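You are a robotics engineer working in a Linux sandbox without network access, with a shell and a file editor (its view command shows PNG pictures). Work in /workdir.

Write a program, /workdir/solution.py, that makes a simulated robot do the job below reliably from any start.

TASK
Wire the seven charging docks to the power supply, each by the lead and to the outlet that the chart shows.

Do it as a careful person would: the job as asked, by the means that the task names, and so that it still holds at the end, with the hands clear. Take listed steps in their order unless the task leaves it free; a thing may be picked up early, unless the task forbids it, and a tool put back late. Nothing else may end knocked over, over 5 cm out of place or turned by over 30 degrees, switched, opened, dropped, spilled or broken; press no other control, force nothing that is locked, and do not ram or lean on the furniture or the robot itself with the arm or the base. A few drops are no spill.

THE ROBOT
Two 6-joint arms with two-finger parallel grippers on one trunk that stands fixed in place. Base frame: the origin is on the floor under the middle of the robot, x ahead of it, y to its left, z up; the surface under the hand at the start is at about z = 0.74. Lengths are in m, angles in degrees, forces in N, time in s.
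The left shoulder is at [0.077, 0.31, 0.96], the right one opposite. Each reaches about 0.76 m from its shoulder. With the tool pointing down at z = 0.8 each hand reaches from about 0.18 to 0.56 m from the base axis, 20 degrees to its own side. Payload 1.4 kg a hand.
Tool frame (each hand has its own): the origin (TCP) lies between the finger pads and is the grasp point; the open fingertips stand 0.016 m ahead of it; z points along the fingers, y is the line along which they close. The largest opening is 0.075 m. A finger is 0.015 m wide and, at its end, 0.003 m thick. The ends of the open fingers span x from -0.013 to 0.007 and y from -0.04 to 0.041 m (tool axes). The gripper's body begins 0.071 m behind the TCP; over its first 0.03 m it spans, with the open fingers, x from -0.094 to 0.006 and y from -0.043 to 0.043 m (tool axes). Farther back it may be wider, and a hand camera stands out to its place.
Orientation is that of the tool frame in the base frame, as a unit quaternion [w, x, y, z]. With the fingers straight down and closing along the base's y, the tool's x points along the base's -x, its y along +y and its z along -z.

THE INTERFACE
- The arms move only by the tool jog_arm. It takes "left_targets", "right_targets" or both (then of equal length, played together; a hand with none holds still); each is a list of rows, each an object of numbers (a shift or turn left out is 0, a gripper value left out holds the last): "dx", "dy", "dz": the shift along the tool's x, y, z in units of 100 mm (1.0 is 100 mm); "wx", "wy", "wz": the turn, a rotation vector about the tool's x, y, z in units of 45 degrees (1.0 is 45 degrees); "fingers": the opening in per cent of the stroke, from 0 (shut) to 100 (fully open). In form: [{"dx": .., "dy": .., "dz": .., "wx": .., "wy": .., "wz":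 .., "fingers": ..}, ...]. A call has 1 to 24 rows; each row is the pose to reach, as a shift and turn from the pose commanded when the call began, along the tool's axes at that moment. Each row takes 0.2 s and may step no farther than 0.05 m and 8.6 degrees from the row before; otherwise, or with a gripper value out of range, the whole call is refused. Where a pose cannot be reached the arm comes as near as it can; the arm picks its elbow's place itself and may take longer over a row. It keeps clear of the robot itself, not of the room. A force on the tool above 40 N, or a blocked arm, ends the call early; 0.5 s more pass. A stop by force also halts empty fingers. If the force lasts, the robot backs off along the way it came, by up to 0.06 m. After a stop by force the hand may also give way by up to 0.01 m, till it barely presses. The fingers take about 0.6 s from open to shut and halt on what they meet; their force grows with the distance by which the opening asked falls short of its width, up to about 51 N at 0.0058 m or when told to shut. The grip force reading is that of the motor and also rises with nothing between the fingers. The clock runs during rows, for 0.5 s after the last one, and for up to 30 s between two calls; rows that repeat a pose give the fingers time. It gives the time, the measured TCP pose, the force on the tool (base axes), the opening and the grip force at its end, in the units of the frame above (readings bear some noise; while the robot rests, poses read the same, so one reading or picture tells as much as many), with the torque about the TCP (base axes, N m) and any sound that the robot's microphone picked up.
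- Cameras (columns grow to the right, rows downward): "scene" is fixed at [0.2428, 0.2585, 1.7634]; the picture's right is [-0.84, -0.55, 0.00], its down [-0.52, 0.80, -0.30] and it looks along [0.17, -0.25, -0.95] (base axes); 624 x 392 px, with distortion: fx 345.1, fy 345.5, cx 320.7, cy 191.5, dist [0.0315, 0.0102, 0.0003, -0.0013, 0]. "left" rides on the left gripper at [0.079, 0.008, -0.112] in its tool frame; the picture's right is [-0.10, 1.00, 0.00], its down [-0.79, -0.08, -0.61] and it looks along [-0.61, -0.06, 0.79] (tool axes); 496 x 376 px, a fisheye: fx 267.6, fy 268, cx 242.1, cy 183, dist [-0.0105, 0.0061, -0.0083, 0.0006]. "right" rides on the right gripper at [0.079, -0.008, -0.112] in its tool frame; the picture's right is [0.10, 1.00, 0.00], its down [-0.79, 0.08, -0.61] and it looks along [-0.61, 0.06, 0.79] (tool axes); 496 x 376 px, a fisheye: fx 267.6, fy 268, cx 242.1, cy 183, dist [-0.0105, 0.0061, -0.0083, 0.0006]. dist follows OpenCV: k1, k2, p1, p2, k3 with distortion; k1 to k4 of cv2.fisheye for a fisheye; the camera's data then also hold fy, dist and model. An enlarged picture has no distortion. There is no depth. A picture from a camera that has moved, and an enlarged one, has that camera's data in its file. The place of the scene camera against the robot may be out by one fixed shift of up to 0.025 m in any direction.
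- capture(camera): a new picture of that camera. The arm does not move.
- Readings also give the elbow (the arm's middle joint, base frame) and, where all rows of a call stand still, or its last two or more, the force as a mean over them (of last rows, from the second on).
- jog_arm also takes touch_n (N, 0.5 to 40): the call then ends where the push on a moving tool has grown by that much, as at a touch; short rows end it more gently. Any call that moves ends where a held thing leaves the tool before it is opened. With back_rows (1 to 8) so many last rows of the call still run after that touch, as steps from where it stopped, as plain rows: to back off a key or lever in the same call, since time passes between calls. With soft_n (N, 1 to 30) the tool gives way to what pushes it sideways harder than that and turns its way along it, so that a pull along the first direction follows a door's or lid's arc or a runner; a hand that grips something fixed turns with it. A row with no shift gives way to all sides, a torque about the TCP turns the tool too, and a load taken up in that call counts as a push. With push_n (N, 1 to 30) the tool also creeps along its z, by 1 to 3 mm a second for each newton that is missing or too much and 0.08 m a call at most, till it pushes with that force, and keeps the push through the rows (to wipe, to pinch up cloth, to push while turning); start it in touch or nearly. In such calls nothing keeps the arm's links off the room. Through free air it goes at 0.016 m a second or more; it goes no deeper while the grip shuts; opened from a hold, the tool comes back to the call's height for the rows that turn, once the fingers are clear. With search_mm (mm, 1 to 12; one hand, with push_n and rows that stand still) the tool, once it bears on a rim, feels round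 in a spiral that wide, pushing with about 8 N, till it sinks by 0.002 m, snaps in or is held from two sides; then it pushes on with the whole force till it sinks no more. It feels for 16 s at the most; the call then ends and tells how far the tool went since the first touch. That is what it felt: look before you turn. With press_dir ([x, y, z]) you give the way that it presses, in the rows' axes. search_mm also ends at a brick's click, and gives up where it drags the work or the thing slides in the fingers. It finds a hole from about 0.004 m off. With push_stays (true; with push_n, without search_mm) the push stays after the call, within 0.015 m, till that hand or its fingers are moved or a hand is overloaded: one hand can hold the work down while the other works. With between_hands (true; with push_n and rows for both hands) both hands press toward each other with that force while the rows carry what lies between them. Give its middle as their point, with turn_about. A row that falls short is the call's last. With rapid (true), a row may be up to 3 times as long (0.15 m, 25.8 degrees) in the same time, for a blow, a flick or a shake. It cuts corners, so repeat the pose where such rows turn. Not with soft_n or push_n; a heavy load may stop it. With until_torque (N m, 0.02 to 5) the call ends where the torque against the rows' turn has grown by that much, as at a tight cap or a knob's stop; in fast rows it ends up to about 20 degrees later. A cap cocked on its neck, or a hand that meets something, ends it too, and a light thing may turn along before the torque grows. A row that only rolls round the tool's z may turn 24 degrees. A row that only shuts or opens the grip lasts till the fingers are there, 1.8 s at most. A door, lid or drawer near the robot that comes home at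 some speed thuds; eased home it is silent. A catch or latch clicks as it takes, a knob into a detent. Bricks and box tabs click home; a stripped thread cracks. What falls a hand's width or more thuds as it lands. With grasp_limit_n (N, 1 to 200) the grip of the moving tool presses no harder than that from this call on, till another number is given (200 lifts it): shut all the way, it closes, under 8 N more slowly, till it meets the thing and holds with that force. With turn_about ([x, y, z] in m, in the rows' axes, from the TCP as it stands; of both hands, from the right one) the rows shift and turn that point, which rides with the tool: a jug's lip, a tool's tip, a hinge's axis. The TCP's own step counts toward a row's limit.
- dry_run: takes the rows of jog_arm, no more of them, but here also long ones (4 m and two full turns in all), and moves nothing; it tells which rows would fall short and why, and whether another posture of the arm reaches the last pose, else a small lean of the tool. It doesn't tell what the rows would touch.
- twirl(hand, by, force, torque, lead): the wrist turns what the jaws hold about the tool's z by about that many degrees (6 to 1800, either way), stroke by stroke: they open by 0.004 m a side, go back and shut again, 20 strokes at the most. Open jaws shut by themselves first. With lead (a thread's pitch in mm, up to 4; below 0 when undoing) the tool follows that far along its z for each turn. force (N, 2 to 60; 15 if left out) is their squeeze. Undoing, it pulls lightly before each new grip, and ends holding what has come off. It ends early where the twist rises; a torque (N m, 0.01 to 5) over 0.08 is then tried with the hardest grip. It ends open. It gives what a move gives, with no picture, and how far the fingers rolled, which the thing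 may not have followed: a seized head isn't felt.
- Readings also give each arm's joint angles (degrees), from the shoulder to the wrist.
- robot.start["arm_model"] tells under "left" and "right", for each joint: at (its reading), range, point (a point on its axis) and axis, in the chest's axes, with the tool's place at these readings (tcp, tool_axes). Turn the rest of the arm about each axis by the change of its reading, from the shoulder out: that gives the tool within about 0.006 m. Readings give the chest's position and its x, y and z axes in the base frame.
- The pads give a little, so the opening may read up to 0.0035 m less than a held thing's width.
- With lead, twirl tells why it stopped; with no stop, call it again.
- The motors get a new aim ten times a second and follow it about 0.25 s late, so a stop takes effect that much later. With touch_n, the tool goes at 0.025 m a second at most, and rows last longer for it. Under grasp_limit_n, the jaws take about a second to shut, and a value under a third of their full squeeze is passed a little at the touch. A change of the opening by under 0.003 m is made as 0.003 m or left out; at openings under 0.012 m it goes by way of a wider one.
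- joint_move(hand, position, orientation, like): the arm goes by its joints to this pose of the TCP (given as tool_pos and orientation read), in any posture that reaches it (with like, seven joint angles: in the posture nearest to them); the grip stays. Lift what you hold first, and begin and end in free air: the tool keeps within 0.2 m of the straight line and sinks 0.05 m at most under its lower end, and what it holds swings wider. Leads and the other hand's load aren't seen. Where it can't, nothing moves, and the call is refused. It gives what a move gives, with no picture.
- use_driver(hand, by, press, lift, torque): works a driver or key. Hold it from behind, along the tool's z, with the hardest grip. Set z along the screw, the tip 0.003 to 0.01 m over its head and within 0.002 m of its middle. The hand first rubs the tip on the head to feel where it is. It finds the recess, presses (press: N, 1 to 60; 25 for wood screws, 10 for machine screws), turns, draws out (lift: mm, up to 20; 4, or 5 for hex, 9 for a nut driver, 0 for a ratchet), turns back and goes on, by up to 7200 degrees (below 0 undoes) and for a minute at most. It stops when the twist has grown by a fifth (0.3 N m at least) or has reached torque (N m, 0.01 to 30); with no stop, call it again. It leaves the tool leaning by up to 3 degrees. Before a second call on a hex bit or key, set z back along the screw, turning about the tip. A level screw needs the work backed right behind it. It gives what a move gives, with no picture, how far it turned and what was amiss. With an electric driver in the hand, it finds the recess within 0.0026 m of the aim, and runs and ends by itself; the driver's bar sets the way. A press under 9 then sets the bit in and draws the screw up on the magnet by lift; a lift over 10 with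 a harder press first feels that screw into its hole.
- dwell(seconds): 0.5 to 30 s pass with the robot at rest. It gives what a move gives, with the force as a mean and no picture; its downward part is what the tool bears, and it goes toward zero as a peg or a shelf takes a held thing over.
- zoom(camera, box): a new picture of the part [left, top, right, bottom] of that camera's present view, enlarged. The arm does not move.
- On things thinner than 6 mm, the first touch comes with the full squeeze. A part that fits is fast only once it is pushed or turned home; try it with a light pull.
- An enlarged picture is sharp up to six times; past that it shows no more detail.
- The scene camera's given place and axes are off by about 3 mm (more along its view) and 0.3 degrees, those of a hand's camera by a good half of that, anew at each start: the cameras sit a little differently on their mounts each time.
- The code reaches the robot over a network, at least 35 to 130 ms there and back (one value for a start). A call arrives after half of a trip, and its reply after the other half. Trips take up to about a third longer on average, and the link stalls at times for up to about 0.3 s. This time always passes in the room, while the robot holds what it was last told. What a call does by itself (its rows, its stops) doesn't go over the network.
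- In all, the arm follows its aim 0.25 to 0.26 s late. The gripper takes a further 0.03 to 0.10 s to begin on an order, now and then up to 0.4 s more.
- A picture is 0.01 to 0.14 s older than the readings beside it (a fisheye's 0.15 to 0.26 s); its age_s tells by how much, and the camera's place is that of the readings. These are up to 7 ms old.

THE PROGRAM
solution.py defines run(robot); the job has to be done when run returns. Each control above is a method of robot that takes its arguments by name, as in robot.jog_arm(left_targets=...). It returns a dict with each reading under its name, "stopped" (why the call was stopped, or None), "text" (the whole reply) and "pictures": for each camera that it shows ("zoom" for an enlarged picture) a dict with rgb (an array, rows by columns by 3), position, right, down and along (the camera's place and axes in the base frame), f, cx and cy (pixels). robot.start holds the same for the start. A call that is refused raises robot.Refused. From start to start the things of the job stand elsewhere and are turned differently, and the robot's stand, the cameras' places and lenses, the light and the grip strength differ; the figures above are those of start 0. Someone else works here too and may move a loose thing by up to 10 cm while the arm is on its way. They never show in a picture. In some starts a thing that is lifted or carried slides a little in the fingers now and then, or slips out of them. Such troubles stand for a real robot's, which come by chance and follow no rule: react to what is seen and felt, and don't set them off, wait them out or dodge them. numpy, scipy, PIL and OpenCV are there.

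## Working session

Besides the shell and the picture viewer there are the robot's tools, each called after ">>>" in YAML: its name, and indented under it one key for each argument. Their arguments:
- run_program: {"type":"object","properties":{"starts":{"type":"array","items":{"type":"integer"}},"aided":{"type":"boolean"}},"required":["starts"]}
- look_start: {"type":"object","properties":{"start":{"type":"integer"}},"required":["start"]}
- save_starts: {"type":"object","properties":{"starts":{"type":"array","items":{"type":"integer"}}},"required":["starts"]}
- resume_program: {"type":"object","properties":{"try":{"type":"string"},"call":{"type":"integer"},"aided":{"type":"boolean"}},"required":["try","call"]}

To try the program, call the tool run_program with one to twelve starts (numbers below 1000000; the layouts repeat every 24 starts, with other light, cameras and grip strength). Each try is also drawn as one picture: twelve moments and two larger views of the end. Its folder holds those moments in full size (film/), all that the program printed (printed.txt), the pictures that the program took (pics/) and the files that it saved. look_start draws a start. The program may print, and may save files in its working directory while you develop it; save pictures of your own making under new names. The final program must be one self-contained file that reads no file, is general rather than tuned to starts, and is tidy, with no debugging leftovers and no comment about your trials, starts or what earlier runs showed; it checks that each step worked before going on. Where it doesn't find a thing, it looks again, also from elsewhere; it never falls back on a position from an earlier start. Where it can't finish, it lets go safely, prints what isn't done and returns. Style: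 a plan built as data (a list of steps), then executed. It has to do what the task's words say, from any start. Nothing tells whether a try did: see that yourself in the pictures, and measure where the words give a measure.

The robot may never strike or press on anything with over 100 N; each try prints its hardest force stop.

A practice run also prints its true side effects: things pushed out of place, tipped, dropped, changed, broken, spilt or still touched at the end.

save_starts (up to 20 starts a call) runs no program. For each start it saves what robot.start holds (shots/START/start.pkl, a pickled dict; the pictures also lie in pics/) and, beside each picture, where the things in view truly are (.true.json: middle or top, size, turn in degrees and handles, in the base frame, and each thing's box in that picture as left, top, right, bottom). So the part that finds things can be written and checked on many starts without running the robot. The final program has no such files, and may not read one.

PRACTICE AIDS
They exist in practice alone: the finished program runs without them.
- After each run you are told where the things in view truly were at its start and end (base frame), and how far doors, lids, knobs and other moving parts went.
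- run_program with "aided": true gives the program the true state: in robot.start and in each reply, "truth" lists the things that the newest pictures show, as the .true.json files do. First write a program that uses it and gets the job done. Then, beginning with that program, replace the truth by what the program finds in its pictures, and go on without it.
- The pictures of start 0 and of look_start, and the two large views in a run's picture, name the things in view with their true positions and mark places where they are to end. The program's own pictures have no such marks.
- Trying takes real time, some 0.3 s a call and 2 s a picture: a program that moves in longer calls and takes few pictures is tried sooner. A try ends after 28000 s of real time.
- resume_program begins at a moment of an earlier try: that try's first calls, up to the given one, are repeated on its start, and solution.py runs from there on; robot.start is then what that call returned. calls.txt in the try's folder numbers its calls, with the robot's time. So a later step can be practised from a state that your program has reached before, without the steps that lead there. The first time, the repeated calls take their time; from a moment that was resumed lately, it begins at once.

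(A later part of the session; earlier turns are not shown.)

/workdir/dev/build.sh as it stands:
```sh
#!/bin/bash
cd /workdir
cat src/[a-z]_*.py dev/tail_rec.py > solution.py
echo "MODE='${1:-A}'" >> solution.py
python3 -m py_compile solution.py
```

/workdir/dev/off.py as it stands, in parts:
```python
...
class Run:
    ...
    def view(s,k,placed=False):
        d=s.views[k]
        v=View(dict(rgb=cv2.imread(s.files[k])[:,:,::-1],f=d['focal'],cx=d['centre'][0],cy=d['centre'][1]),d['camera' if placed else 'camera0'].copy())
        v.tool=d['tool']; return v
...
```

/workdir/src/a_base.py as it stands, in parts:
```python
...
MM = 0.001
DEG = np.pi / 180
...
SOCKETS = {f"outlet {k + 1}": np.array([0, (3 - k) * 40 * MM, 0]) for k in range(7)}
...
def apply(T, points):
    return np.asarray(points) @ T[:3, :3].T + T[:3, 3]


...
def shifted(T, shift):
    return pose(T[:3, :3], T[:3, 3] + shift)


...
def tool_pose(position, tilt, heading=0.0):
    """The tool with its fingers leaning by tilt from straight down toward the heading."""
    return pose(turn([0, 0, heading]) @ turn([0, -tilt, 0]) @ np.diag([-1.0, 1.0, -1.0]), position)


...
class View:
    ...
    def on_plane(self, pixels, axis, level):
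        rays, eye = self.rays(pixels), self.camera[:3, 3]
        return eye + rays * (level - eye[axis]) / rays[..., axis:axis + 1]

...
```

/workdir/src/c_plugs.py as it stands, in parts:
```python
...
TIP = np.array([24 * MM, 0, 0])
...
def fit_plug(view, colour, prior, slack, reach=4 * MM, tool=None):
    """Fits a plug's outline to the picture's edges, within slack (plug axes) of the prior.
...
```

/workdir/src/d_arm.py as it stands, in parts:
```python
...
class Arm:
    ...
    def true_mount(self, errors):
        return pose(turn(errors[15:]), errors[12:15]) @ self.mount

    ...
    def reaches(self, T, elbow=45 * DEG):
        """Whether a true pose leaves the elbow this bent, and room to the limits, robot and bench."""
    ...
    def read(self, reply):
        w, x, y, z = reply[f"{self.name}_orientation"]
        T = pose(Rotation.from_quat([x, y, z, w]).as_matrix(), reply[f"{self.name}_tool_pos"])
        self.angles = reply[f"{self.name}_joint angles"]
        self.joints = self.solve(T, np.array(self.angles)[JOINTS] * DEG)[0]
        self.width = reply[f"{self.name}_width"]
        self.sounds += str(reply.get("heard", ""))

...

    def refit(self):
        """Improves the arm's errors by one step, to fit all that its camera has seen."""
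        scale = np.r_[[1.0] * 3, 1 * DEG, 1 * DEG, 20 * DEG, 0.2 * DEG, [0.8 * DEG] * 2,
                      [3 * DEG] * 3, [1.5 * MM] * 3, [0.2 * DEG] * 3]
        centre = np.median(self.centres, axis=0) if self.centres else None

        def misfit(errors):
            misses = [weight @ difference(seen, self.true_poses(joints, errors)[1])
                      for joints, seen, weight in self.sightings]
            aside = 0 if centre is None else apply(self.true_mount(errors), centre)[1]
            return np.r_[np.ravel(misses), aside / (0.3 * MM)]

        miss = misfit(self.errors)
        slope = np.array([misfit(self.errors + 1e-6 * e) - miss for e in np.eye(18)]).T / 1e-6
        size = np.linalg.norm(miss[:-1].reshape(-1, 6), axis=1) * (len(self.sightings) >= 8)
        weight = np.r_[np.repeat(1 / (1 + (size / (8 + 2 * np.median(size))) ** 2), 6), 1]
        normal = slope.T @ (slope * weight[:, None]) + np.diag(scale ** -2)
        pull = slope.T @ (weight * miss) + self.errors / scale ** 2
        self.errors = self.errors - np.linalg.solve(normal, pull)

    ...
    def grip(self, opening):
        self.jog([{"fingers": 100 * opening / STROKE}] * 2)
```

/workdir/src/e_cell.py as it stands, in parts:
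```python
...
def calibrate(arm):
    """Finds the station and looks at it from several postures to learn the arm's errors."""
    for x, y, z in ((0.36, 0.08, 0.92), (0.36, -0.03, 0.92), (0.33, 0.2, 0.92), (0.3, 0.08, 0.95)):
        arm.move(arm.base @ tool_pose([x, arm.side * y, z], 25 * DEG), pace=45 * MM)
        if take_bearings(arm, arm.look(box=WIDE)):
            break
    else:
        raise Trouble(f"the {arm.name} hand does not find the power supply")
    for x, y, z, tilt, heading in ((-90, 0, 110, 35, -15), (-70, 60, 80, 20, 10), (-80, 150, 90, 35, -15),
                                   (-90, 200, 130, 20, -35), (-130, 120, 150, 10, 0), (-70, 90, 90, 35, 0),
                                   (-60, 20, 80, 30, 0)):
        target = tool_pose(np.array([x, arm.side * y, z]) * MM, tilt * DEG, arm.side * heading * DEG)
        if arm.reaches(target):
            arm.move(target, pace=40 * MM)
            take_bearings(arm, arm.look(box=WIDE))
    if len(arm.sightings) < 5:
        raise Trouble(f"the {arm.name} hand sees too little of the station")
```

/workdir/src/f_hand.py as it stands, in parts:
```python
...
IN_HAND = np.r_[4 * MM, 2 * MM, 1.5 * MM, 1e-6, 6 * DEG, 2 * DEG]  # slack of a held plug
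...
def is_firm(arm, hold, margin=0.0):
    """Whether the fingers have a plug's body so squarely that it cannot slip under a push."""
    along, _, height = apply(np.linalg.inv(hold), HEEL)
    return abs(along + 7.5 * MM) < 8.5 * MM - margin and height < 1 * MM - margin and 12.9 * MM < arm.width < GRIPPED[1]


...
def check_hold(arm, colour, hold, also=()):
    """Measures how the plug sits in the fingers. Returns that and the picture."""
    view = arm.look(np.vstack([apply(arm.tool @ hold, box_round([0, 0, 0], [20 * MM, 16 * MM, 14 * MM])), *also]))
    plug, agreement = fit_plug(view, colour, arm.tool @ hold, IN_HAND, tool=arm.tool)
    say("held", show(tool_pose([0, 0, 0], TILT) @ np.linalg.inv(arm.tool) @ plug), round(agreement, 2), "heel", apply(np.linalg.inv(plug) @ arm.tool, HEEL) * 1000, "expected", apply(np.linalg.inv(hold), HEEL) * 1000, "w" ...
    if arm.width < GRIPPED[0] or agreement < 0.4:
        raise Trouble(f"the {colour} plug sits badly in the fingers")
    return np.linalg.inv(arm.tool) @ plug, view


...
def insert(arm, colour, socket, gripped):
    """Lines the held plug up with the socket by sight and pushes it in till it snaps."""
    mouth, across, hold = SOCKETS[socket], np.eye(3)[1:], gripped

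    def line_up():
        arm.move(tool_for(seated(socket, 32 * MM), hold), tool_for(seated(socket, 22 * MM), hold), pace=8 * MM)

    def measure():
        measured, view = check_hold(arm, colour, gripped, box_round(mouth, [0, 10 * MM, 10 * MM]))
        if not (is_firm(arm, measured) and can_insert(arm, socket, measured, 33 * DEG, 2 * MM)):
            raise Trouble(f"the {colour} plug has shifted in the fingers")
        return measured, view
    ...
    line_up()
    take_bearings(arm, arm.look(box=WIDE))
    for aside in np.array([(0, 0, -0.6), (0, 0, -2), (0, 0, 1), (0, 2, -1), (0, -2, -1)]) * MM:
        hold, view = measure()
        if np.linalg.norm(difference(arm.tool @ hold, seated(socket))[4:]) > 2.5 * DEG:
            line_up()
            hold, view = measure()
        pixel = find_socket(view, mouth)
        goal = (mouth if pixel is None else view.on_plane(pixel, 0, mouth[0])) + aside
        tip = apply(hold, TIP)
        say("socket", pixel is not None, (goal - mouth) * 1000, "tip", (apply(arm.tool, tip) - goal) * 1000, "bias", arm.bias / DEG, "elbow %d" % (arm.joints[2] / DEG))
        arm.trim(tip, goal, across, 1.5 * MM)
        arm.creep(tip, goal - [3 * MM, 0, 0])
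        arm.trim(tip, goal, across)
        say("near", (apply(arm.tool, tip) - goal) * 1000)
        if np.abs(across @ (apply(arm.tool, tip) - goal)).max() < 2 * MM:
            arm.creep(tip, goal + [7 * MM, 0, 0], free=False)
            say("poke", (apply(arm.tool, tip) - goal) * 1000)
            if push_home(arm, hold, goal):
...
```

```bash
cd /workdir; cat src/g_job.py; cat dev/tail_rec.py
```

```text
# ------------------------------------------------------------------------------------ the job

LEADS = {socket: colour for outlet, colour, dock in CHART for socket in (f"outlet {outlet}", f"{dock} dock")}

# A way to take a plug: to "insert" it at once, to "move" it first, or to "tug" it by its cable.
# The fingers close on the place, which is back along the lead from the plug; the hold is that
# place in the tool frame.
Grip = collections.namedtuple("Grip", "cost purpose plug arm place hold back", defaults=[0.0])


class Job:
    """Knows where the plugs lie and which are in, and carries out the plan's steps."""

    def __init__(self, robot):
        self.arms = {name: Arm(robot, name) for name in ("left", "right")}
        self.arms["left"].partner, self.arms["right"].partner = self.arms["right"], self.arms["left"]
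        self.ready = []  # the arms that know where the station is
        self.lying = {colour: [] for colour in COLOURS}  # loose plugs, the last seen at the end
        self.plugged = set()
        self.tried = []  # the grips made since the last plug went in
        self.attempted = set()  # the sockets that a plug has been brought to
        self.overview = None
        self.stagger = itertools.cycle((0, 35 * MM, -35 * MM))  # so that no search repeats the last one

    def use(self, arm):
        """Gets the other arm out of this one's way."""
        park(arm.partner)
        return arm

    def nearest_arm(self, y):
        if not self.ready:
            raise Trouble("neither hand has found the station")
        return min(self.ready, key=lambda arm: abs(apply(arm.base, [0, arm.side * 0.31, 0])[1] - y))

    def wired(self):
        """The colours of the leads that are plugged in at one end or both."""
        return {LEADS[socket] for socket in self.plugged}

    def anchors(self, colour):
        """The sockets that a lead is plugged into."""
        return [socket for socket in self.plugged if LEADS[socket] == colour]

    def loose_ends(self, colour):
        return 2 - len(self.anchors(colour))

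    # Finding plugs.

    def loose_plugs(self, view, colour, area):
        """The plugs of a lead that a picture shows lying in an area, not those in sockets."""
        eye = view.camera[:3, 3]
        homes = [seated(socket, short)[:3, 3] for socket in self.anchors(colour) for short in (0, 14 * MM)]
        found = [(merit, plug) for merit, plug in find_plugs(view, colour, area)
                 if all(np.linalg.norm(np.cross(home - eye, unit(plug[:3, 3] - eye))) > 11 * MM for home in homes)]
        return [plug for rank, (merit, plug) in enumerate(found[:self.loose_ends(colour)]) if rank == 0 or merit > 1.35]

    def survey(self, y, colours, arm, x=-215 * MM, tilt=0.0):
        """Looks down on the table round y and notes the loose plugs of these colours there."""
        spots = [(hand, tool_pose([x, y * share, 160 * MM], tilt))
                 for share in (1, 0.8, 0.6) for hand in (arm, self.nearest_arm(y))]
        arm, spot = next(((hand, spot) for hand, spot in spots if hand.reaches(spot)), (None, None))
        if arm is None:
            return []
        self.use(arm).move(spot, pace=45 * MM, opening=STROKE)
        area = (x - 85 * MM, 65 * MM, max(y - 170 * MM, -385 * MM), min(y + 170 * MM, 425 * MM))
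        self.overview = arm.look([(depth, side, TABLE) for depth in area[:2] for side in area[2:]])
        seen = []
        for colour in colours:
            found = self.loose_plugs(self.overview, colour, area)
            others = [plug for plug in self.lying[colour] if all(distance(plug, new) > 25 * MM for new in found)]
            self.lying[colour] = (others + found)[-2:]
            seen += found
        say("survey", arm.name, round(y * 1000), *[c + show(p) for c in colours for p in self.lying[c] if any(p is q for q in seen)])
        return seen

    def find(self, colour, toward):
        """Looks for the loose plugs of a lead: where they were last, then all over the table."""
        known = [plug[1, 3] for plug in self.lying[colour]] or [toward]
        hint = np.mean([y for y in known if abs(y - known[-1]) < 120 * MM])
        arm = self.nearest_arm(toward)
        sweep = np.arange(-300, 301, 100) * MM + next(self.stagger)
        for y in dict.fromkeys([hint, toward, *sorted(sweep, key=lambda y: abs(y - hint))]):
            seen = (self.survey(y, [colour], arm) or self.survey(y, [colour], arm, -140 * MM, 12 * DEG)
                    or self.inspect(arm, colour, plug_pose(-60 * MM, y, TABLE + RADIUS, 0))[0])
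            if seen:
                return seen
        raise Trouble(f"no loose {colour} plug is in sight")

    def inspect(self, arm, colour, plug):
        """Looks down on a plug and its cable from close by. Returns the plugs there and the picture."""
        heading = (heading_of(plug) + np.pi / 2) % np.pi - np.pi / 2
        spots = ((hand, tool_pose(plug[:3, 3] + turn([0, 0, heading * share]) @ [-back * MM, 0, 125 * MM],
                                  tilt * DEG, heading * share))
                 for share in (1, 0.5, 0) for hand in (arm, self.nearest_arm(plug[1, 3]))
                 for back, tilt in ((40, 0), (25, 10), (0, 0), (60, 20), (100, 20)))
        arm, spot = next(((hand, spot) for hand, spot in spots
                          if clearance(spot, self.plugged) > 10 * MM and hand.reaches(spot)), (None, None))
        view = self.overview
        if arm is not None:
            self.use(arm).move(spot, pace=40 * MM, opening=STROKE)
            tail = plug[:3, 3] + turn([0, 0, heading]) @ [-120 * MM, 0, 0]
            view = arm.look(np.vstack([box_round(plug[:3, 3], [45 * MM, 65 * MM, 0]), tail]))
        x, y = plug[:2, 3]
        return self.loose_plugs(view, colour, (x - 50 * MM, x + 50 * MM, y - 60 * MM, y + 60 * MM)), view

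    # Choosing how to take a plug and where to put it.

    def can_grasp(self, arm, place, hold):
        tools = [shifted(tool_for(place, hold), UP * rise * MM) for rise in (0, 75, 20, 40)]
        return all(clearance(tool, self.plugged) > 1 * MM for tool in tools) and all(map(arm.reaches, tools[:2]))

    def body_grips(self, view, colour, plug, socket):
        """Ways to take a plug by its body, dearer the more other things lie on it or beside it."""
        own, others = lead_masks(view, colour)
        leads = np.maximum(own, others)
        straight = {(arm, tilt): 0.04 * (not can_insert(arm, socket, holding(tilt * DEG), 58 * DEG))
                    for arm in self.ready for tilt in (30, 36, 22) if socket}
        for behind, reverse in itertools.product((3, 1, 6, -3, -7), (False, True)):
            xs = (np.arange(-9, 12) - behind) * (1 - 2 * reverse)
            near, wide = (max(share_of(view, leads, plug, xs, side * np.arange(10, far)) for side in (-1, 1))
                          for far in (15, 23))
            crowding = (1.3 * share_of(view, others, plug, xs, range(-6, 7), 3) + 0.5 * max(0, wide - 0.45)
                        + 0.4 * share_of(view, others, plug, range(-14, 20), range(-6, 7), 3))
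            for arm, tilt, shallow in itertools.product(self.ready, (30, 36, 22, 43, 12, 3), (False, True)):
                hold = holding(tilt * DEG, behind * MM, 3.5 * MM * shallow, reverse)
                cost = (crowding + (0.04 + 0.15 * near if shallow else 0.35 * near) + 0.002 * abs(behind - 3)
                        + 0.002 * abs(tilt - 30) + 0.3 * reverse)
                yield Grip(cost + 0.2, "move", plug, arm, plug, hold)
                if (arm, tilt) in straight and behind > 0 and not reverse:
                    yield Grip(cost + straight[arm, tilt], "insert", plug, arm, plug, hold)

    def cable_grips(self, view, colour, plug, stretch):
        """Ways to take a traced stretch of a plug's cable where it lies bare on the table."""
        own, others = lead_masks(view, colour)
        leads, beside = np.maximum(own, others), np.r_[-12:-4, 5:13]
        tugs = sum(grip.purpose == "tug" for grip in self.tried)
        for back, frame in stretch:
            place = shifted(frame, UP * (TABLE + CABLE - frame[2, 3]))
            cost = (0.27 + 0.08 * tugs + 0.6 * (1 - share_of(view, own, frame, range(-9, 10), [0]))
                    + share_of(view, leads, frame, range(-10, 17), beside) + 0.7 * back - 0.035)
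            for arm, tilt, reverse in itertools.product(self.ready, (3, 20), (False, True)):
                hold = holding(tilt * DEG, 0, 0, reverse)
                yield Grip(cost + 0.002 * tilt + 0.2 * reverse, "tug", plug, arm, place, hold, back)

    def choose(self, view, colour, plugs, toward, socket, sure=True):
        """The cheapest grip that an arm can make.

        Plugs that are not surely seen are only tugged. So, by preference, is a plug whose cable
        runs under a wired lead: lifting it would thread one through the other.
        """
        def price(grip):
            gaps = np.array([distance(tool_for(grip.place, grip.hold), tool_for(old.place, old.hold)) for old in self.tried])
            return (grip.cost + 0.5 * np.linalg.norm(grip.plug[:3, 3] - toward)
                    + 0.02 * (grip.arm is not self.nearest_arm(toward[1] if grip.purpose == "insert" else grip.plug[1, 3]))
                    + np.sum(0.03 * np.exp(-(gaps / (3 * MM)) ** 2) + 0.13 * np.exp(-(gaps / (14 * MM)) ** 2)))

        grips, covers = [], self.wired() - {colour}
        bight = [(LENGTH - back, frame @ pose(turn(UP * np.pi))) for anchor in self.anchors(colour)
                 for back, frame in trace_cable(self.overview, colour, seated(anchor), 280 * MM)[42:-1]]
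        for plug in plugs:
            depth = last_crossing(view, colour, plug, covers, 125 * MM)
            drag = 2 * abs(plug[1, 3] - toward[1]) + 0.35 * (self.loose_ends(colour) == 2 and depth > HALF + STRIDE)
            say("crossing", round(depth * 1000))
            ways = [*self.cable_grips(view, colour, plug, trace_cable(view, colour, plug, 125 * MM)[5:-1]),
                    *self.cable_grips(self.overview, colour, plug, bight),
                    *(self.body_grips(view, colour, plug, socket) if sure else ())]
            grips += [way._replace(cost=way.cost + drag * (way.back < depth)) for way in ways]
        for grip in sorted(grips, key=price):
            if self.can_grasp(grip.arm, grip.place, grip.hold):
                if grip.purpose != "insert" or can_insert(grip.arm, socket, grip.hold):
                    return grip
        raise Trouble(f"no hand can get at the {colour} plug")

    def free_spot(self, colour, grip, wish, socket, facing=0.0):
        """A bare place near wish for a gripped plug, from where it can be taken to its socket."""
        own, others = lead_masks(self.overview, colour)
        taken = np.maximum(0.3 * own, others)
        room = np.stack(np.broadcast_arrays(np.arange(-24, 27, 3)[:, None], np.arange(-18, 19, 2), 0), axis=-1) * MM
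        plugs = np.array([other[:3, 3] for others in self.lying.values() for other in others] + [grip.plug[:3, 3]])
        options = []
        for x, y, heading in itertools.product(range(-155, -45, 15), range(-320, 321, 10), (0, -30, 30, -60, 60, -90, 90)):
            spot = plug_pose(x * MM, y * MM, TABLE + RADIUS, heading * DEG)
            slack = all(distance(tool_for(spot, grip.hold), seated(anchor)) + grip.back < LENGTH - 75 * MM
                        for anchor in self.anchors(colour))
            if slack and np.linalg.norm(plugs - spot[:3, 3], axis=1).min() > 30 * MM:
                pixels = self.overview.project(apply(spot, room))
                crowd = sample(taken, pixels).mean() + 0.1 * (1 - self.overview.inside(pixels).mean())
                options.append((np.linalg.norm(spot[:2, 3] - wish) + 0.5 * crowd + 0.08 * abs(heading * DEG - facing), spot))
        takers = [(arm, holding(tilt * DEG)) for arm in self.ready for tilt in (30, 36)
                  if socket is None or can_insert(arm, socket, holding(tilt * DEG))]
        fallback = None
        for _, spot in sorted(options, key=lambda option: option[0])[:1500]:
            if self.can_grasp(grip.arm, spot, grip.hold):
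                if any(self.can_grasp(arm, shifted(spot, [0, -arm.side * 20 * MM, 0]), hold) for arm, hold in takers):
                    return spot
                fallback = spot if fallback is None else fallback
        if fallback is None:
            raise Trouble("there is no place to lay the plug down")
        return fallback

    def note_move(self, colour, plug, spot=None):
        """Notes that a plug is gone from its place, and where it lies now."""
        self.lying[colour] = [other for other in self.lying[colour] if distance(other, plug) > 20 * MM]
        self.lying[colour] += [] if spot is None else [spot]

    def take(self, colour, plugs, toward, landing, socket=None):
        """Picks up one of these plugs, or only tugs it free. Returns the grip; None after a tug.

        A lead that lies under a wired one, or out at the side, is drawn out to landing.
        """
        rough = min(plugs, key=lambda plug: np.linalg.norm(plug[:3, 3] - toward)
                    + 0.06 * sum(distance(old.plug, plug) < 20 * MM for old in self.tried))
        seen, view = self.inspect(self.nearest_arm((rough[1, 3] + toward[1]) / 2), colour, rough)
        grip = self.choose(view, colour, seen or [rough], toward, socket, bool(seen))
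        say("choice", grip.purpose, grip.arm.name, "%.2f" % grip.cost, show(grip.plug), len(seen), "place", show(grip.place), "hold", show(tool_pose([0, 0, 0], TILT) @ grip.hold))
        self.tried.append(grip)
        arm, plug = self.use(grip.arm), grip.plug
        if grip.purpose == "tug":
            ahead = min(grip.back, 70 * MM)
            hold = grip.hold @ pose(position=[ahead, 0, RADIUS - CABLE])
            x, y, _ = apply(grip.place, [ahead - 70 * MM, 0, 0])
            wish = [min(x, CLEAR - 15 * MM), y]
            spot = self.free_spot(colour, grip._replace(hold=hold), wish, socket, heading_of(grip.place))
            say("tug", colour, show(spot))
            grasp_cable(arm, colour, grip.place, grip.hold)
            self.note_move(colour, plug, spot)
            tug(arm, colour, hold, spot)
            return None
        astray = self.loose_ends(colour) == 2 and (
            max(abs(other[1, 3]) for other in plugs) > ASIDE
            or last_crossing(self.overview, colour, plug, self.wired(), 190 * MM) > HALF + STRIDE)
        hold = grasp(arm, colour, plug, grip.hold, view.camera[:3, 3] - plug[:3, 3])
        arm.move(backed_off(arm, arm.tool, 12 * MM, 20 * MM), backed_off(arm, arm.tool, 40 * MM, 36 * MM), pace=10 * MM)
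        hold, view = check_hold(arm, colour, hold)
        draped = share_of(view, lead_masks(view, colour)[1], arm.tool @ hold, range(-12, 14), range(-5, 6), 6) > 0.06
        fit = (grip.purpose == "insert" and not draped and is_firm(arm, hold, 1 * MM)
               and can_insert(arm, socket, hold, 36 * DEG, 4 * MM))
        say("fit", fit, "draped", draped)
        self.note_move(colour, plug)
        if astray and is_firm(arm, hold):
            say("draw out", landing * 1000)
            self.lying[colour] = [plug_pose(*landing, TABLE + RADIUS, 0)]
            draw_out(arm, colour, landing, toward[1])
        return grip._replace(hold=hold, purpose="insert" if fit else "move")

    def put(self, colour, grip, wish, socket=None):
        spot = self.free_spot(colour, grip, wish, socket)
        say("put", colour, show(spot))
        self.lying[colour].append(spot)
        lay_down(grip.arm, colour, grip.hold, spot)

    # The steps of the plan.

    def get_bearings(self, hand):
        """Learns where the station is for one hand, and where the plugs lie on its side."""
        arm = self.use(self.arms[hand])
        calibrate(arm)
        if arm not in self.ready:
            self.ready.append(arm)
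        for y in (70 * MM, 230 * MM):
            self.survey(arm.side * y, COLOURS, arm)

    def move_back(self, colour):
        """Lays the plugs of a lead behind the place where the loops of other leads will lie."""
        for _ in range(4):
            known = [plug[1, 3] for plug in self.lying[colour]] or [0.0]
            plugs = [plug for plug in self.find(colour, known[-1])
                     if (plug[0, 3] > CLEAR + 25 * MM and abs(plug[1, 3]) < ASIDE)
                     or last_crossing(self.overview, colour, plug, self.wired(), 125 * MM) > HALF + STRIDE]
            if not plugs:
                return
            plug = max(plugs, key=lambda plug: plug[0, 3])
            wish = np.array([CLEAR - 10 * MM, np.clip(plug[1, 3], -300 * MM, 300 * MM)])
            grip = self.take(colour, [plug], np.r_[wish, TABLE], wish)
            if grip:
                self.put(colour, grip, wish)

    def connect(self, socket):
        """Puts a loose plug of the right lead into a socket."""
        colour, mouth = LEADS[socket], SOCKETS[socket]
        if socket in self.plugged:
            return
        if socket in self.attempted:
            self.attempted.remove(socket)
            short = self.shortfalls({socket})[socket]
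            if short is not None:
                return self.reseat(socket, short)
        mate = next(other for other in LEADS if LEADS[other] == colour and other != socket)
        span = SOCKETS[mate][1] - mouth[1]
        landing = np.array([-120 * MM, np.clip(SOCKETS[mate][1] + np.sign(span) * 30 * MM, -220 * MM, 220 * MM)])
        for _ in range(6):
            grip = self.take(colour, self.find(colour, mouth[1]), mouth, landing, socket)
            if grip and grip.purpose == "insert":
                break
            if grip:
                self.put(colour, grip, (grip.arm.tool @ grip.hold)[:2, 3], socket)
        else:
            raise Trouble(f"the {colour} plug cannot be brought to {socket}")
        low, high = sorted((grip.arm.tool[1, 3], mouth[1]))
        if abs(span) < 100 * MM and any(low < plug[1, 3] < high for other, plugs in self.lying.items()
                                        for plug in plugs if other != colour and self.loose_ends(other)):
            say("swing")
            swing_over(grip.arm, colour, mouth[1], (220 if mate in self.plugged else 150) * MM)
        self.attempted.add(socket)
        insert(grip.arm, colour, socket, grip.hold)
        if "snap" not in grip.arm.sounds:
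            let_go(grip.arm)
            raise Trouble(f"the {colour} plug did not snap into {socket}")
        self.attempted.remove(socket)
        self.plugged.add(socket)
        self.tried.clear()
        let_go(grip.arm)

    def shortfalls(self, sockets):
        """How far the plug in each of these sockets stands out, as seen from above; None if absent."""
        readings, empty = collections.defaultdict(list), set()
        for y in np.array([200, 70, -70, -200, -270, -135, 0, 135, 270]) * MM:
            near = {socket for socket in self.plugged | sockets if abs(SOCKETS[socket][1] - y) < 135 * MM}
            if all(readings[socket] for socket in near & sockets - empty):
                continue
            arm = self.use(self.nearest_arm(y))
            spots = [tool_pose([x * MM, y, 203 * MM], tilt * DEG) for x in (-5, -35, -65) for tilt in (15, 22)]
            arm.move(next(filter(arm.reaches, spots), spots[-1]), pace=45 * MM, opening=STROKE)
            view = arm.look(box_round([20 * MM, y, 27 * MM], [60 * MM, 150 * MM, 35 * MM]))
            for socket, short in standing_out(view, near).items():
                leads = np.maximum(*lead_masks(view, LEADS[socket]))
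                if short is not None:
                    readings[socket].append(short)
                elif share_of(view, leads, seated(socket), range(-10, 6), range(-4, 5)) < 0.4:
                    empty.add(socket)
        say("shortfalls", {s: np.round(np.array(r) * 1000, 1).tolist() for s, r in sorted(readings.items())}, empty)
        return {socket: np.mean(readings[socket]) if readings[socket] else None if socket in empty else 3 * MM
                for socket in sockets}

    def reseat(self, socket, short):
        """Grips a plug that has crept out of its socket and pushes it home again."""
        options = [(arm, holding(tilt * DEG)) for tilt in (30, 36, 22) for arm in self.ready]
        arm, hold = next(((arm, hold) for arm, hold in options if can_insert(arm, socket, hold)), options[0])
        self.use(arm).move(shifted(tool_for(seated(socket), hold), [-40 * MM, 0, 110 * MM]), pace=40 * MM)
        if find_socket(hover(arm, seated(socket), hold, OPENING), SOCKETS[socket]) is not None:
            withdraw(arm)
            self.plugged.discard(socket)
            return self.connect(socket)
        hold = grasp(arm, LEADS[socket], seated(socket, short), hold)
        if is_firm(arm, hold):
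            push_home(arm, hold, SOCKETS[socket])
        self.plugged.add(socket)
        let_go(arm)

    def check_all(self):
        """Looks at every socket, and mends what is not right."""
        for tolerance, last in ((0.9 * MM, False), (1.1 * MM, False), (1.5 * MM, False), (2 * MM, True)):
            shorts = self.shortfalls(SOCKETS.keys())
            self.plugged = {socket for socket, short in shorts.items() if short is not None}
            faults = [socket for socket, short in shorts.items() if short is None or not -2 * MM < short < tolerance]
            if not faults:
                return
            if last:
                raise Trouble("these may not be right: " + ", ".join(faults))
            for socket in faults:
                self.carry_out(("reseat", socket, shorts[socket]) if socket in self.plugged else ("connect", socket), 2)

    def finish(self):
        for arm in self.arms.values():
            park(arm)

    def carry_out(self, step, attempts):
        """Carries out a step, freeing the hands after each miss. Returns why it failed, or None."""
        for _ in range(attempts):
            say("=====", step[0], step[1:])
            try:
                return getattr(self, step[0])(*step[1:])
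            except (Trouble, self.arms["left"].robot.Refused) as trouble:
                say("TROUBLE", trouble)
                reason = str(trouble)
                for arm in self.ready:
                    free_hand(arm)
        return reason


def standing_out(view, sockets):
    """How far the plugs in these sockets stand out, measured against each other; None if unseen."""
    slack = np.r_[6 * MM, 4 * MM, 0.3 * MM, 1e-6, 2 * DEG, 2 * DEG]
    fits = {socket: max((fit_plug(view, LEADS[socket], seated(socket, short), slack, 6 * MM) for short in (0, 6 * MM)),
                        key=lambda fit: fit[1]) for socket in sockets}
    seen = [socket for socket in sockets if fits[socket][1] > 0.45]
    shorts = dict.fromkeys(sockets)
    if seen:
        homes = np.array([seated(socket)[:3, 3] for socket in seen])
        pixels = view.project([fits[socket][0][:3, 3] for socket in seen])
        fit_camera(view, homes, pixels, view.camera, np.r_[[2 * MM] * 3, [0.4 * DEG] * 3], 0.6)
        for socket, home, pixel in zip(seen, homes, pixels):
            shorts[socket] = home[0] - view.on_plane(pixel, 2, home[2])[0]
    return shorts


def make_plan():
    """The steps, each as the name of one of Job's methods and its arguments.

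    The order keeps finished loops off the leads that still wait, and fills each outlet before
    the cable of the dock above it comes to hang in the way.
    """
    sockets = {colour: (f"outlet {number}", f"{dock} dock") for number, colour, dock in CHART}
    order = ("red", "green", "white", "orange", "purple", "yellow", "blue")
    near = dict.fromkeys(order[:3], ("blue", "yellow")) | {"orange": ("purple",)}
    plan = [("get_bearings", "left"), ("get_bearings", "right")]
    for colour in order:
        plan += [("move_back", other) for other in near.get(colour, ())]
        plan += [("connect", socket) for socket in sockets[colour]]
    return plan + [("check_all",), ("finish",)]


def run(robot):
    job = Job(robot)
    for step in make_plan():
        trouble = job.carry_out(step, {"check_all": 1, "move_back": 2}.get(step[0], 5))
        if trouble:
            print("not done:", *step, "-", trouble)




# ---- development recorder
import pickle as _pickle, time as _time, traceback as _tb
np.set_printoptions(suppress=True, precision=2, linewidth=170)
_LOG = {"calls": [], "views": []}
class _Rec:
    def __init__(s, robot):
        s.r = robot; s.start = robot.start; s.Refused = robot.Refused
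    def __getattr__(s, n):
        def f(**k):
            t = _time.time()
            r = getattr(s.r, n)(**k)
            _LOG["calls"].append((n, k, {a: b for a, b in r.items() if a != "pictures"}, _time.time() - t))
            return r
        return f
_look = Arm.look
def _rec_look(self, *a, **k):
    v = _look(self, *a, **k)
    import sys
    d = dict(hand=self.name, camera0=v.camera.copy(), tool=self.tool, focal=v.focal, centre=v.centre, n=len(_LOG["calls"]), width=self.width,
             tag="/".join(sys._getframe(i).f_code.co_name for i in (3, 2, 1)), view=v)
    for old in _LOG["views"][-8:-7]:
        if "view" in old: old["camera"] = old.pop("view").camera
    _LOG["views"].append(d)
    return v
Arm.look = _rec_look
def say(*a):
    print(f"[c{len(_LOG['calls'])} v{len(_LOG['views']) - 1}]", *a)
_run = run
def run(robot):
    global MODE
    MODE = MODE[int(round(robot.start["left_tool_pos"][0] * 1e4)) % len(MODE)]
    print("MODE", MODE)
    t = _time.time()
    try:
        _run(_Rec(robot))
    finally:
        for d in _LOG["views"]:
            if "view" in d: d["camera"] = d.pop("view").camera
        _pickle.dump(_LOG, open("log.pkl", "wb"))
        print("real time", round(_time.time() - t), "in calls", round(sum(c[3] for c in _LOG["calls"])))
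def show(p):
    return "(%.1f %.1f %.1f h%.1f p%.1f)" % (*(p[:3, 3] * 1000), heading_of(p) / DEG, pitch_of(p) / DEG)
```

```bash
cd /workdir; python3 - <<'EOF'
import re
def sub(path, old, new):
    s = open(path).read()
    assert s.count(old) == 1, (path, old, s.count(old))
    open(path, "w").write(s.replace(old, new))

sub("src/d_arm.py", '''    def refit(self):
''', '''    def centre_on(self, hold):
        """Takes in that a held thing lies midway between the fingers. Returns its corrected hold."""
        seen = np.linalg.inv(self.true_mount(self.errors)) @ hold
        self.centres.append(seen[:3, 3])
        self.refit()
        return self.true_mount(self.errors) @ seen

    def refit(self):
''')
sub("src/f_hand.py", '''    plug, agreement = fit_plug(view, colour, arm.tool @ hold, IN_HAND, tool=arm.tool)
''', '''    for aside in (0, -4 * MM, 4 * MM):
        plug, agreement = fit_plug(view, colour, arm.tool @ shifted(hold, [0, aside, 0]), IN_HAND, tool=arm.tool)
        if agreement > 0.4:
            break
''')
sub("src/f_hand.py", '''        goal = (mouth if pixel is None else view.on_plane(pixel, 0, mouth[0])) + aside
        tip = apply(hold, TIP)
''', '''        seen = seen if pixel is None else view.on_plane(pixel, 0, mouth[0])
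        goal, tip = seen + aside, apply(hold, TIP)
''')
sub("src/f_hand.py", '''    mouth, across, hold = SOCKETS[socket], np.eye(3)[1:], gripped
''', '''    mouth = seen = SOCKETS[socket]
    across, hold = np.eye(3)[1:], gripped
''')
sub("src/g_job.py", '''        fit = (grip.purpose == "insert" and not draped''', '''        if is_firm(arm, hold) and not draped:
            hold = arm.centre_on(hold)
        fit = (grip.purpose == "insert" and not draped''')
sub("src/e_cell.py", '''        target = tool_pose(np.array([x, arm.side * y, z]) * MM, tilt * DEG, arm.side * heading * DEG)
        if arm.reaches(target):
''', '''        targets = (tool_pose(np.array([x, arm.side * (y + out), z]) * MM, tilt * DEG, arm.side * heading * DEG)
                   for out in (0, 40, 80, 120))
        target = next(filter(arm.reaches, targets), None)
        if target is not None:
''')
EOF
cat dev/t61.py; cat dev/sum.sh; ls runs | tail -15; cat dev/sim1.py | head -60
```

```text
__name__='x'
exec(open('/workdir/dev/off.py').read())
import re
for d in sorted(glob.glob('/workdir/runs/02[12]_*')):
    r=Run(d.split('/')[-1]); H={'left':[],'right':[]}; S={'left':[],'right':[]}
    for l in open(d+'/printed.txt'):
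        m=re.match(r'\[c\d+ v(\d+)\] held \((\S+) (\S+) (\S+) .*?\) (\S+)',l)
        if m and float(m.group(5))>0.5:
            v=r.views[int(m.group(1))]; M=np.linalg.inv(v['tool'])@v['camera0']
            v0=[w for w in r.views if w['hand']==v['hand']][0]; M0=np.linalg.inv(v0['tool'])@v0['camera0']
            # where the plug would be with the given mount
            P=apply(M0@np.linalg.inv(M),[0,float(m.group(3))*MM,0.008])
            H[v['hand']].append((float(m.group(3)),P[1]*1000))
        m=re.match(r'\[c\d+ v(\d+)\] socket True \[(.*?)\]',l)
        if m: S[r.views[int(m.group(1))]['hand']].append([float(x) for x in m.group(2).split()][1:])
    n={h:sum(v['hand']==h and 'calibrate' in v['tag'] for v in r.views) for h in H}
    print(d.split('_')[-1],*['| %s n%d held %.1f given %.1f sock %s'%(h[0],n[h],*np.mean(H[h],0),np.abs(S[h]).max(0) if S[h] else '') for h in H])
#!/bin/bash
# condensed story of a run
for d in /workdir/runs/$1*; do echo "## $(basename $d) $(grep MODE $d/printed.txt)"; 
python3 - $d/printed.txt <<'P'
import sys,re
out=[];cur=None
for l in open(sys.argv[1]):
    m=re.match(r"\[c(\d+) v(-?\d+)\] (.*)",l)
    if not m:
        if l.startswith('not done') or 'Error' in l: out.append('\n  '+l.strip())
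        continue
    c,v,t=m.groups()
    if t.startswith('====='):
        n=t.split()[1]; a=re.sub(r"[()',]",'',' '.join(t.split()[2:])).replace('outlet ','o').replace(' dock','')
        if n in('get_bearings','finish'): continue
        cur=' %s%s@%s'%({'connect':'','make_room':'room:','move_back':'back:'}.get(n,n+':'),a[:12],v)
        if n!='make_room': out.append(cur); cur=None
    else:
        k=None
        if t.startswith('TROUBLE'): k='[v%s %s]'%(v,t[8:].replace('the ','').replace(' plug','')[:40])
        elif t.startswith('put'): k='+put'
        elif t.startswith('socket'): k='.'
        elif t.startswith('tug'): k='+tug'
        elif t.startswith('draw out'): k='+DRAW'
        elif t.startswith('swing'): k='~'
        elif t.startswith('too wide'): k='+wide'
        elif 'pop' in t: k='+POP'
        if k:
            if cur: out.append(cur); cur=None
            out.append(k)
print(''.join(out)[:int(2500)])
P
done
021_start57
021_start58
021_start91
022_start59
022_start61
022_start62
022_start64
022_start66
022_start69
022_start70
022_start84
022_start87
022_start89
022_start92
022_start95
exec(open('/workdir/dev/off.py').read())
import time
def say(*a): print(*a)
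def show(p): return "(%.1f %.1f %.1f h%.1f p%.1f)" % (*(p[:3, 3] * 1000), heading_of(p) / DEG, pitch_of(p) / DEG)
def mkjob(y0):
    class R: start=pickle.load(open('/workdir/shots/0/start.pkl','rb'))
    job=Job(R)
    for a in job.arms.values():
        a.errors[:3]=-np.array([0.4955,y0,0.7645]); job.ready.append(a)
    return job
if __name__=='__main__':
  for y0 in (-0.02,-0.12):
    job=mkjob(y0)
    for t in (22,30,36,43):
        print(t,[ (s[:4]+s[-1], ''.join(a.name[0] for a in job.ready if can_insert(a,s,holding(t*DEG)))) for s in SOCKETS])
  print([(b,t,round(1000*clearance(tool_for(seated('outlet 4'),holding(t*DEG,b*MM))),1),round(1000*clearance(tool_for(seated('mister dock'),holding(t*DEG,b*MM))),1),apply(np.linalg.inv(holding(t*DEG,b*MM)),HEEL)[[0,2]].round(4)*1000) for b in (1,4,7) for t in (22,30,43)])
  job=mkjob(0); a=job.ready[0]
  for x,z in ((-90,130),(-90,250),(-90,360),(-90,460),(-180,460),(-70,460),(-70,360),(-170,260),(-110,130)):
    print(x,z,[next(((i,t) for i in range(0,300,30) for t in (30,45,60,75,90) if a.reaches(tool_pose(np.array([x,y+i,z])*MM,t*DEG))),None) for y in (400,300,200,100,0,-100)])
```

```bash
cd /workdir; grep -h "held" runs/022_start92/printed.txt | head -30; echo; grep -h "held" runs/022_start59/printed.txt | head -30
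```

```text
[c54 v20] held (11.9 -0.5 -11.1 h-0.1 p1.6) 0.91 heel [-9.28  0.51 -5.51] expected [-8.96  0.   -5.65] w 0.0134
[c78 v25] held (9.1 -0.5 -12.0 h0.4 p-5.0) 0.91 heel [-5.83  0.49 -5.42] expected [-6.09  0.   -4.57] w 0.0134
[c87 v27] held (9.2 -0.6 -11.3 h0.2 p-4.8) 0.91 heel [-5.89  0.62 -6.11] expected [-5.83  0.49 -5.42] w 0.0134
[c118 v31] held (9.6 3.1 -13.6 h0.2 p-4.5) 0.2 heel [-6.52 -3.04 -3.78] expected [-6.53  0.   -4.28] w 0.0134
[c136 v35] held (10.9 5.6 -12.1 h-0.2 p-3.9) 0.81 heel [-7.74 -5.6  -5.31] expected [-8.41  0.   -5.22] w 0.0134
[c147 v37] held (10.0 5.6 -11.6 h0.0 p-4.4) 0.91 heel [-6.81 -5.63 -5.81] expected [-7.74 -5.6  -5.31] w 0.0134
[c178 v43] held (11.0 -0.6 -10.9 h-0.1 p1.8) 0.91 heel [-8.43  0.6  -5.71] expected [-8.87  0.   -5.82] w 0.0134
[c186 v45] held (11.1 -0.6 -10.8 h-0.1 p1.9) 0.97 heel [-8.53  0.55 -5.81] expected [-8.43  0.6  -5.71] w 0.0134
[c209 v49] held (9.7 -0.6 -10.9 h-0.1 p1.5) 0.94 heel [-7.08  0.58 -5.77] expected [-7.12  0.   -5.49] w 0.0134
[c232 v53] held (14.1 5.6 -11.4 h0.6 p-4.2) 0.93 heel [-10.86  -5.48  -6.31] expected [-8.56  0.   -5.76] w 0.0134
[c241 v55] held (13.7 5.6 -11.3 h0.2 p-4.7) 0.89 heel [-10.43  -5.56  -6.45] expected [-10.86  -5.48  -6.31] w 0.0133
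[c256 v56] held (13.8 5.6 -11.3 h0.2 p-4.9) 0.93 heel [-10.46  -5.55  -6.45] expected [-10.86  -5.48  -6.31] w 0.0133
[c270 v57] held (13.7 5.6 -11.3 h0.2 p-5.0) 0.85 heel [-10.41  -5.55  -6.46] expected [-10.86  -5.48  -6.31] w 0.0133
[c283 v58] held (13.7 5.6 -11.3 h0.2 p-5.1) 0.93 heel [-10.38  -5.55  -6.49] expected [-10.86  -5.48  -6.31] w 0.0133
[c298 v59] held (13.7 5.6 -11.3 h0.2 p-5.2) 0.85 heel [-10.38  -5.54  -6.49] expected [-10.86  -5.48  -6.31] w 0.0133
[c339 v67] held (10.3 4.5 -15.5 h1.6 p-2.9) 0.43 heel [-7.58 -4.25 -1.72] expected [-6.92  0.   -1.7 ] w 0.0134
[c347 v69] held (6.1 5.5 -14.3 h1.1 p1.5) 0.85 heel [-3.49 -5.45 -2.49] expected [-7.58 -4.25 -1.72] w 0.0134
[c349 v70] held (6.2 5.5 -14.3 h1.1 p1.6) 0.87 heel [-3.57 -5.48 -2.47] expected [-7.58 -4.25 -1.72] w 0.0134
[c382 v76] held (12.7 -0.5 -10.1 h0.3 p10.2) 0.5 heel [-10.9    0.56  -4.92] expected [-10.15   0.    -6.27] w 0.0133
[c390 v78] held (11.5 -0.6 -11.1 h0.0 p2.0) 0.91 heel [-8.92  0.61 -5.46] expected [-10.9    0.56  -4.92] w 0.0134
[c392 v79] held (11.5 -0.6 -11.1 h0.1 p2.0) 0.94 heel [-8.92  0.59 -5.47] expected [-10.9    0.56  -4.92] w 0.0134
[c421 v83] held (10.4 -0.6 -11.6 h0.2 p2.0) 0.68 heel [-7.73  0.59 -5.  ] expected [-6.26  0.   -4.97] w 0.0133
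[c433 v85] held (10.2 -0.4 -11.7 h0.2 p2.2) 0.88 heel [-7.61  0.46 -4.83] expected [-7.73  0.59 -5.  ] w 0.0133
[c459 v89] held (13.1 -0.5 -10.1 h0.2 p1.6) 0.9 heel [-10.49   0.5   -6.51] expected [-6.77  0.   -5.67] w 0.0134
[c483 v94] held (8.2 -0.4 -11.7 h-0.1 p1.5) 0.89 heel [-5.49  0.38 -4.97] expected [-6.24  0.   -4.81] w 0.0133
[c491 v96] held (7.5 -0.4 -11.6 h-0.0 p1.6) 0.89 heel [-4.79  0.43 -5.14] expected [-5.49  0.38 -4.97] w 0.0134
[c517 v100] held (9.6 -0.4 -11.5 h0.1 p2.1) 0.94 heel [-6.99  0.42 -5.13] expected [-8.73  0.   -5.42] w 0.0134
[c525 v102] held (10.1 -1.1 -11.0 h0.1 p2.1) 0.94 heel [-7.51  1.12 -5.56] expected [-6.99  0.42 -5.13] w 0.0134
[c550 v106] held (8.4 -1.1 -11.4 h-0.4 p1.6) 0.91 heel [-5.77  1.06 -5.31] expected [-4.52  0.   -4.64] w 0.0134
[c560 v108] held (8.0 -1.1 -11.1 h-0.1 p1.7) 0.94 heel [-5.41  1.09 -5.62] expected [-5.77  1.06 -5.31] w 0.0134

[c57 v23] held (0.1 1.3 -11.2 h0.3 p0.4) 0.82 heel [ 2.68 -1.3  -5.69] expected [ 1.29  0.   -5.4 ] w 0.0134
[c78 v27] held (14.7 1.2 -10.0 h-0.1 p1.8) 0.86 heel [-12.07  -1.22  -6.48] expected [-12.99   0.    -7.4 ] w 0.0132
[c101 v31] held (10.2 1.1 -10.9 h-0.6 p2.8) 0.85 heel [-7.67 -1.21 -5.59] expected [-7.88  0.   -5.53] w 0.0134
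[c124 v35] held (0.3 1.3 -11.2 h-0.4 p0.7) 0.81 heel [ 2.43 -1.31 -5.68] expected [ 2.7   0.   -4.37] w 0.0136
[c168 v42] held (9.2 1.2 -10.6 h-0.2 p1.2) 0.85 heel [-6.48 -1.28 -6.16] expected [-8.81  0.   -6.68] w 0.0134
[c190 v47] held (8.1 1.3 -11.2 h0.1 p0.1) 0.8 heel [-5.28 -1.3  -5.6 ] expected [-6.9   0.   -5.52] w 0.0132
[c199 v49] held (7.6 1.3 -11.1 h0.4 p-0.1) 0.85 heel [-4.83 -1.22 -5.75] expected [-5.28 -1.3  -5.6 ] w 0.0132
[c227 v53] held (13.7 1.1 -10.2 h-0.5 p1.7) 0.86 heel [-11.06  -1.24  -6.31] expected [-10.39   0.    -6.68] w 0.0134
[c238 v55] held (13.6 1.2 -10.4 h-0.2 p1.8) 0.86 heel [-10.96  -1.29  -6.13] expected [-11.06  -1.24  -6.31] w 0.0134
[c268 v61] held (9.9 1.2 -10.6 h0.2 p0.5) 0.85 heel [-7.2  -1.2  -6.16] expected [-7.47  0.   -5.85] w 0.0132
[c275 v63] held (9.4 1.2 -10.4 h0.2 p0.1) 0.82 heel [-6.61 -1.16 -6.43] expected [-7.2  -1.2  -6.16] w 0.0132
[c322 v72] held (11.5 0.6 -16.3 h-4.4 p0.7) 0.89 heel [-8.63 -1.25 -0.42] expected [-9.12  0.   -0.68] w 0.0134
[c331 v74] held (11.1 0.7 -16.2 h-4.0 p0.7) 0.89 heel [-8.27 -1.24 -0.54] expected [-8.63 -1.25 -0.42] w 0.0132
[c372 v81] held (8.8 1.3 -12.2 h0.7 p0.8) 0.86 heel [-6.03 -1.27 -4.6 ] expected [-7.19  0.   -4.78] w 0.0132
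[c398 v87] held (10.2 0.2 -10.6 h0.5 p2.6) 0.64 heel [-7.68 -0.15 -5.91] expected [-6.94  0.   -5.76] w 0.0134
[c406 v89] held (10.2 0.2 -10.4 h0.3 p2.6) 0.79 heel [-7.69 -0.2  -6.14] expected [-7.68 -0.15 -5.91] w 0.0134
[c434 v93] held (11.8 0.6 -13.0 h0.4 p-4.3) 0.56 heel [-8.7  -0.53 -4.55] expected [-5.53  0.   -3.9 ] w 0.0132
[c446 v95] held (11.7 0.3 -12.5 h0.2 p-3.9) 0.88 heel [-8.53 -0.27 -4.97] expected [-8.7  -0.53 -4.55] w 0.0132
[c475 v99] held (10.1 0.3 -10.1 h-0.1 p2.6) 0.85 heel [-7.58 -0.33 -6.39] expected [-8.29  0.   -6.16] w 0.0134
[c496 v103] held (11.6 0.3 -11.5 h0.1 p3.0) 0.88 heel [-9.02 -0.3  -4.91] expected [-7.15  0.   -4.3 ] w 0.0134
[c519 v107] held (13.6 0.4 -9.1 h-0.0 p3.0) 0.86 heel [-11.24  -0.36  -7.21] expected [-8.47  0.   -6.67] w 0.0134
[c538 v111] held (3.2 0.1 -9.9 h0.6 p1.8) 0.85 heel [-0.58 -0.13 -6.99] expected [-1.49  0.   -5.64] w 0.0136
[c560 v115] held (11.9 0.3 -9.9 h0.1 p2.8) 0.84 heel [-9.39 -0.31 -6.46] expected [-8.17  0.   -6.07] w 0.0132
[c569 v117] held (11.6 0.5 -9.7 h0.1 p3.0) 0.84 heel [-9.16 -0.44 -6.69] expected [-9.39 -0.31 -6.46] w 0.0132
[c598 v121] held (9.0 0.3 -9.9 h-0.0 p1.1) 0.79 heel [-6.29 -0.33 -6.88] expected [-7.73  0.   -6.71] w 0.0132
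[c606 v123] held (9.3 -0.1 -9.3 h0.0 p1.4) 0.82 heel [-6.7   0.09 -7.37] expected [-6.29 -0.33 -6.88] w 0.0132
[c634 v127] held (9.5 -0.1 -11.0 h0.0 p1.5) 0.82 heel [-6.81  0.14 -5.67] expected [-6.08  0.   -4.98] w 0.0132
[c644 v129] held (9.1 -0.1 -10.7 h0.2 p1.5) 0.82 heel [-6.44  0.16 -5.98] expected [-6.81  0.14 -5.67] w 0.0132
[c667 v133] held (11.3 -0.1 -10.0 h0.1 p1.1) 0.81 heel [-8.67  0.11 -6.72] expected [-6.69  0.   -6.06] w 0.0132
[c675 v135] held (10.9 -0.1 -9.8 h-0.0 p1.1) 0.81 heel [-8.27  0.06 -6.87] expected [-8.67  0.11 -6.72] w 0.0132
```

```bash
cd /workdir; python3 - <<'EOF'
def sub(path, old, new):
    s = open(path).read()
    assert s.count(old) == 1, (path, old, s.count(old))
    open(path, "w").write(s.replace(old, new))
sub("src/f_hand.py", '''    for aside in (0, -4 * MM, 4 * MM):
        plug, agreement = fit_plug(view, colour, arm.tool @ shifted(hold, [0, aside, 0]), IN_HAND, tool=arm.tool)
        if agreement > 0.4:
            break
''', '''    fits = [fit_plug(view, colour, arm.tool @ shifted(hold, [0, aside, 0]), IN_HAND, tool=arm.tool)
            for aside in (0, -4 * MM, 4 * MM)]
    plug, agreement = fits[np.argmax([agreement for _, agreement in fits] - np.array([0, 0.15, 0.15]))]
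''')
EOF
dev/build.sh B; python3 -m pyflakes solution.py 2>/dev/null | head; cp -r src src_old23
```

```text
(no output)
```

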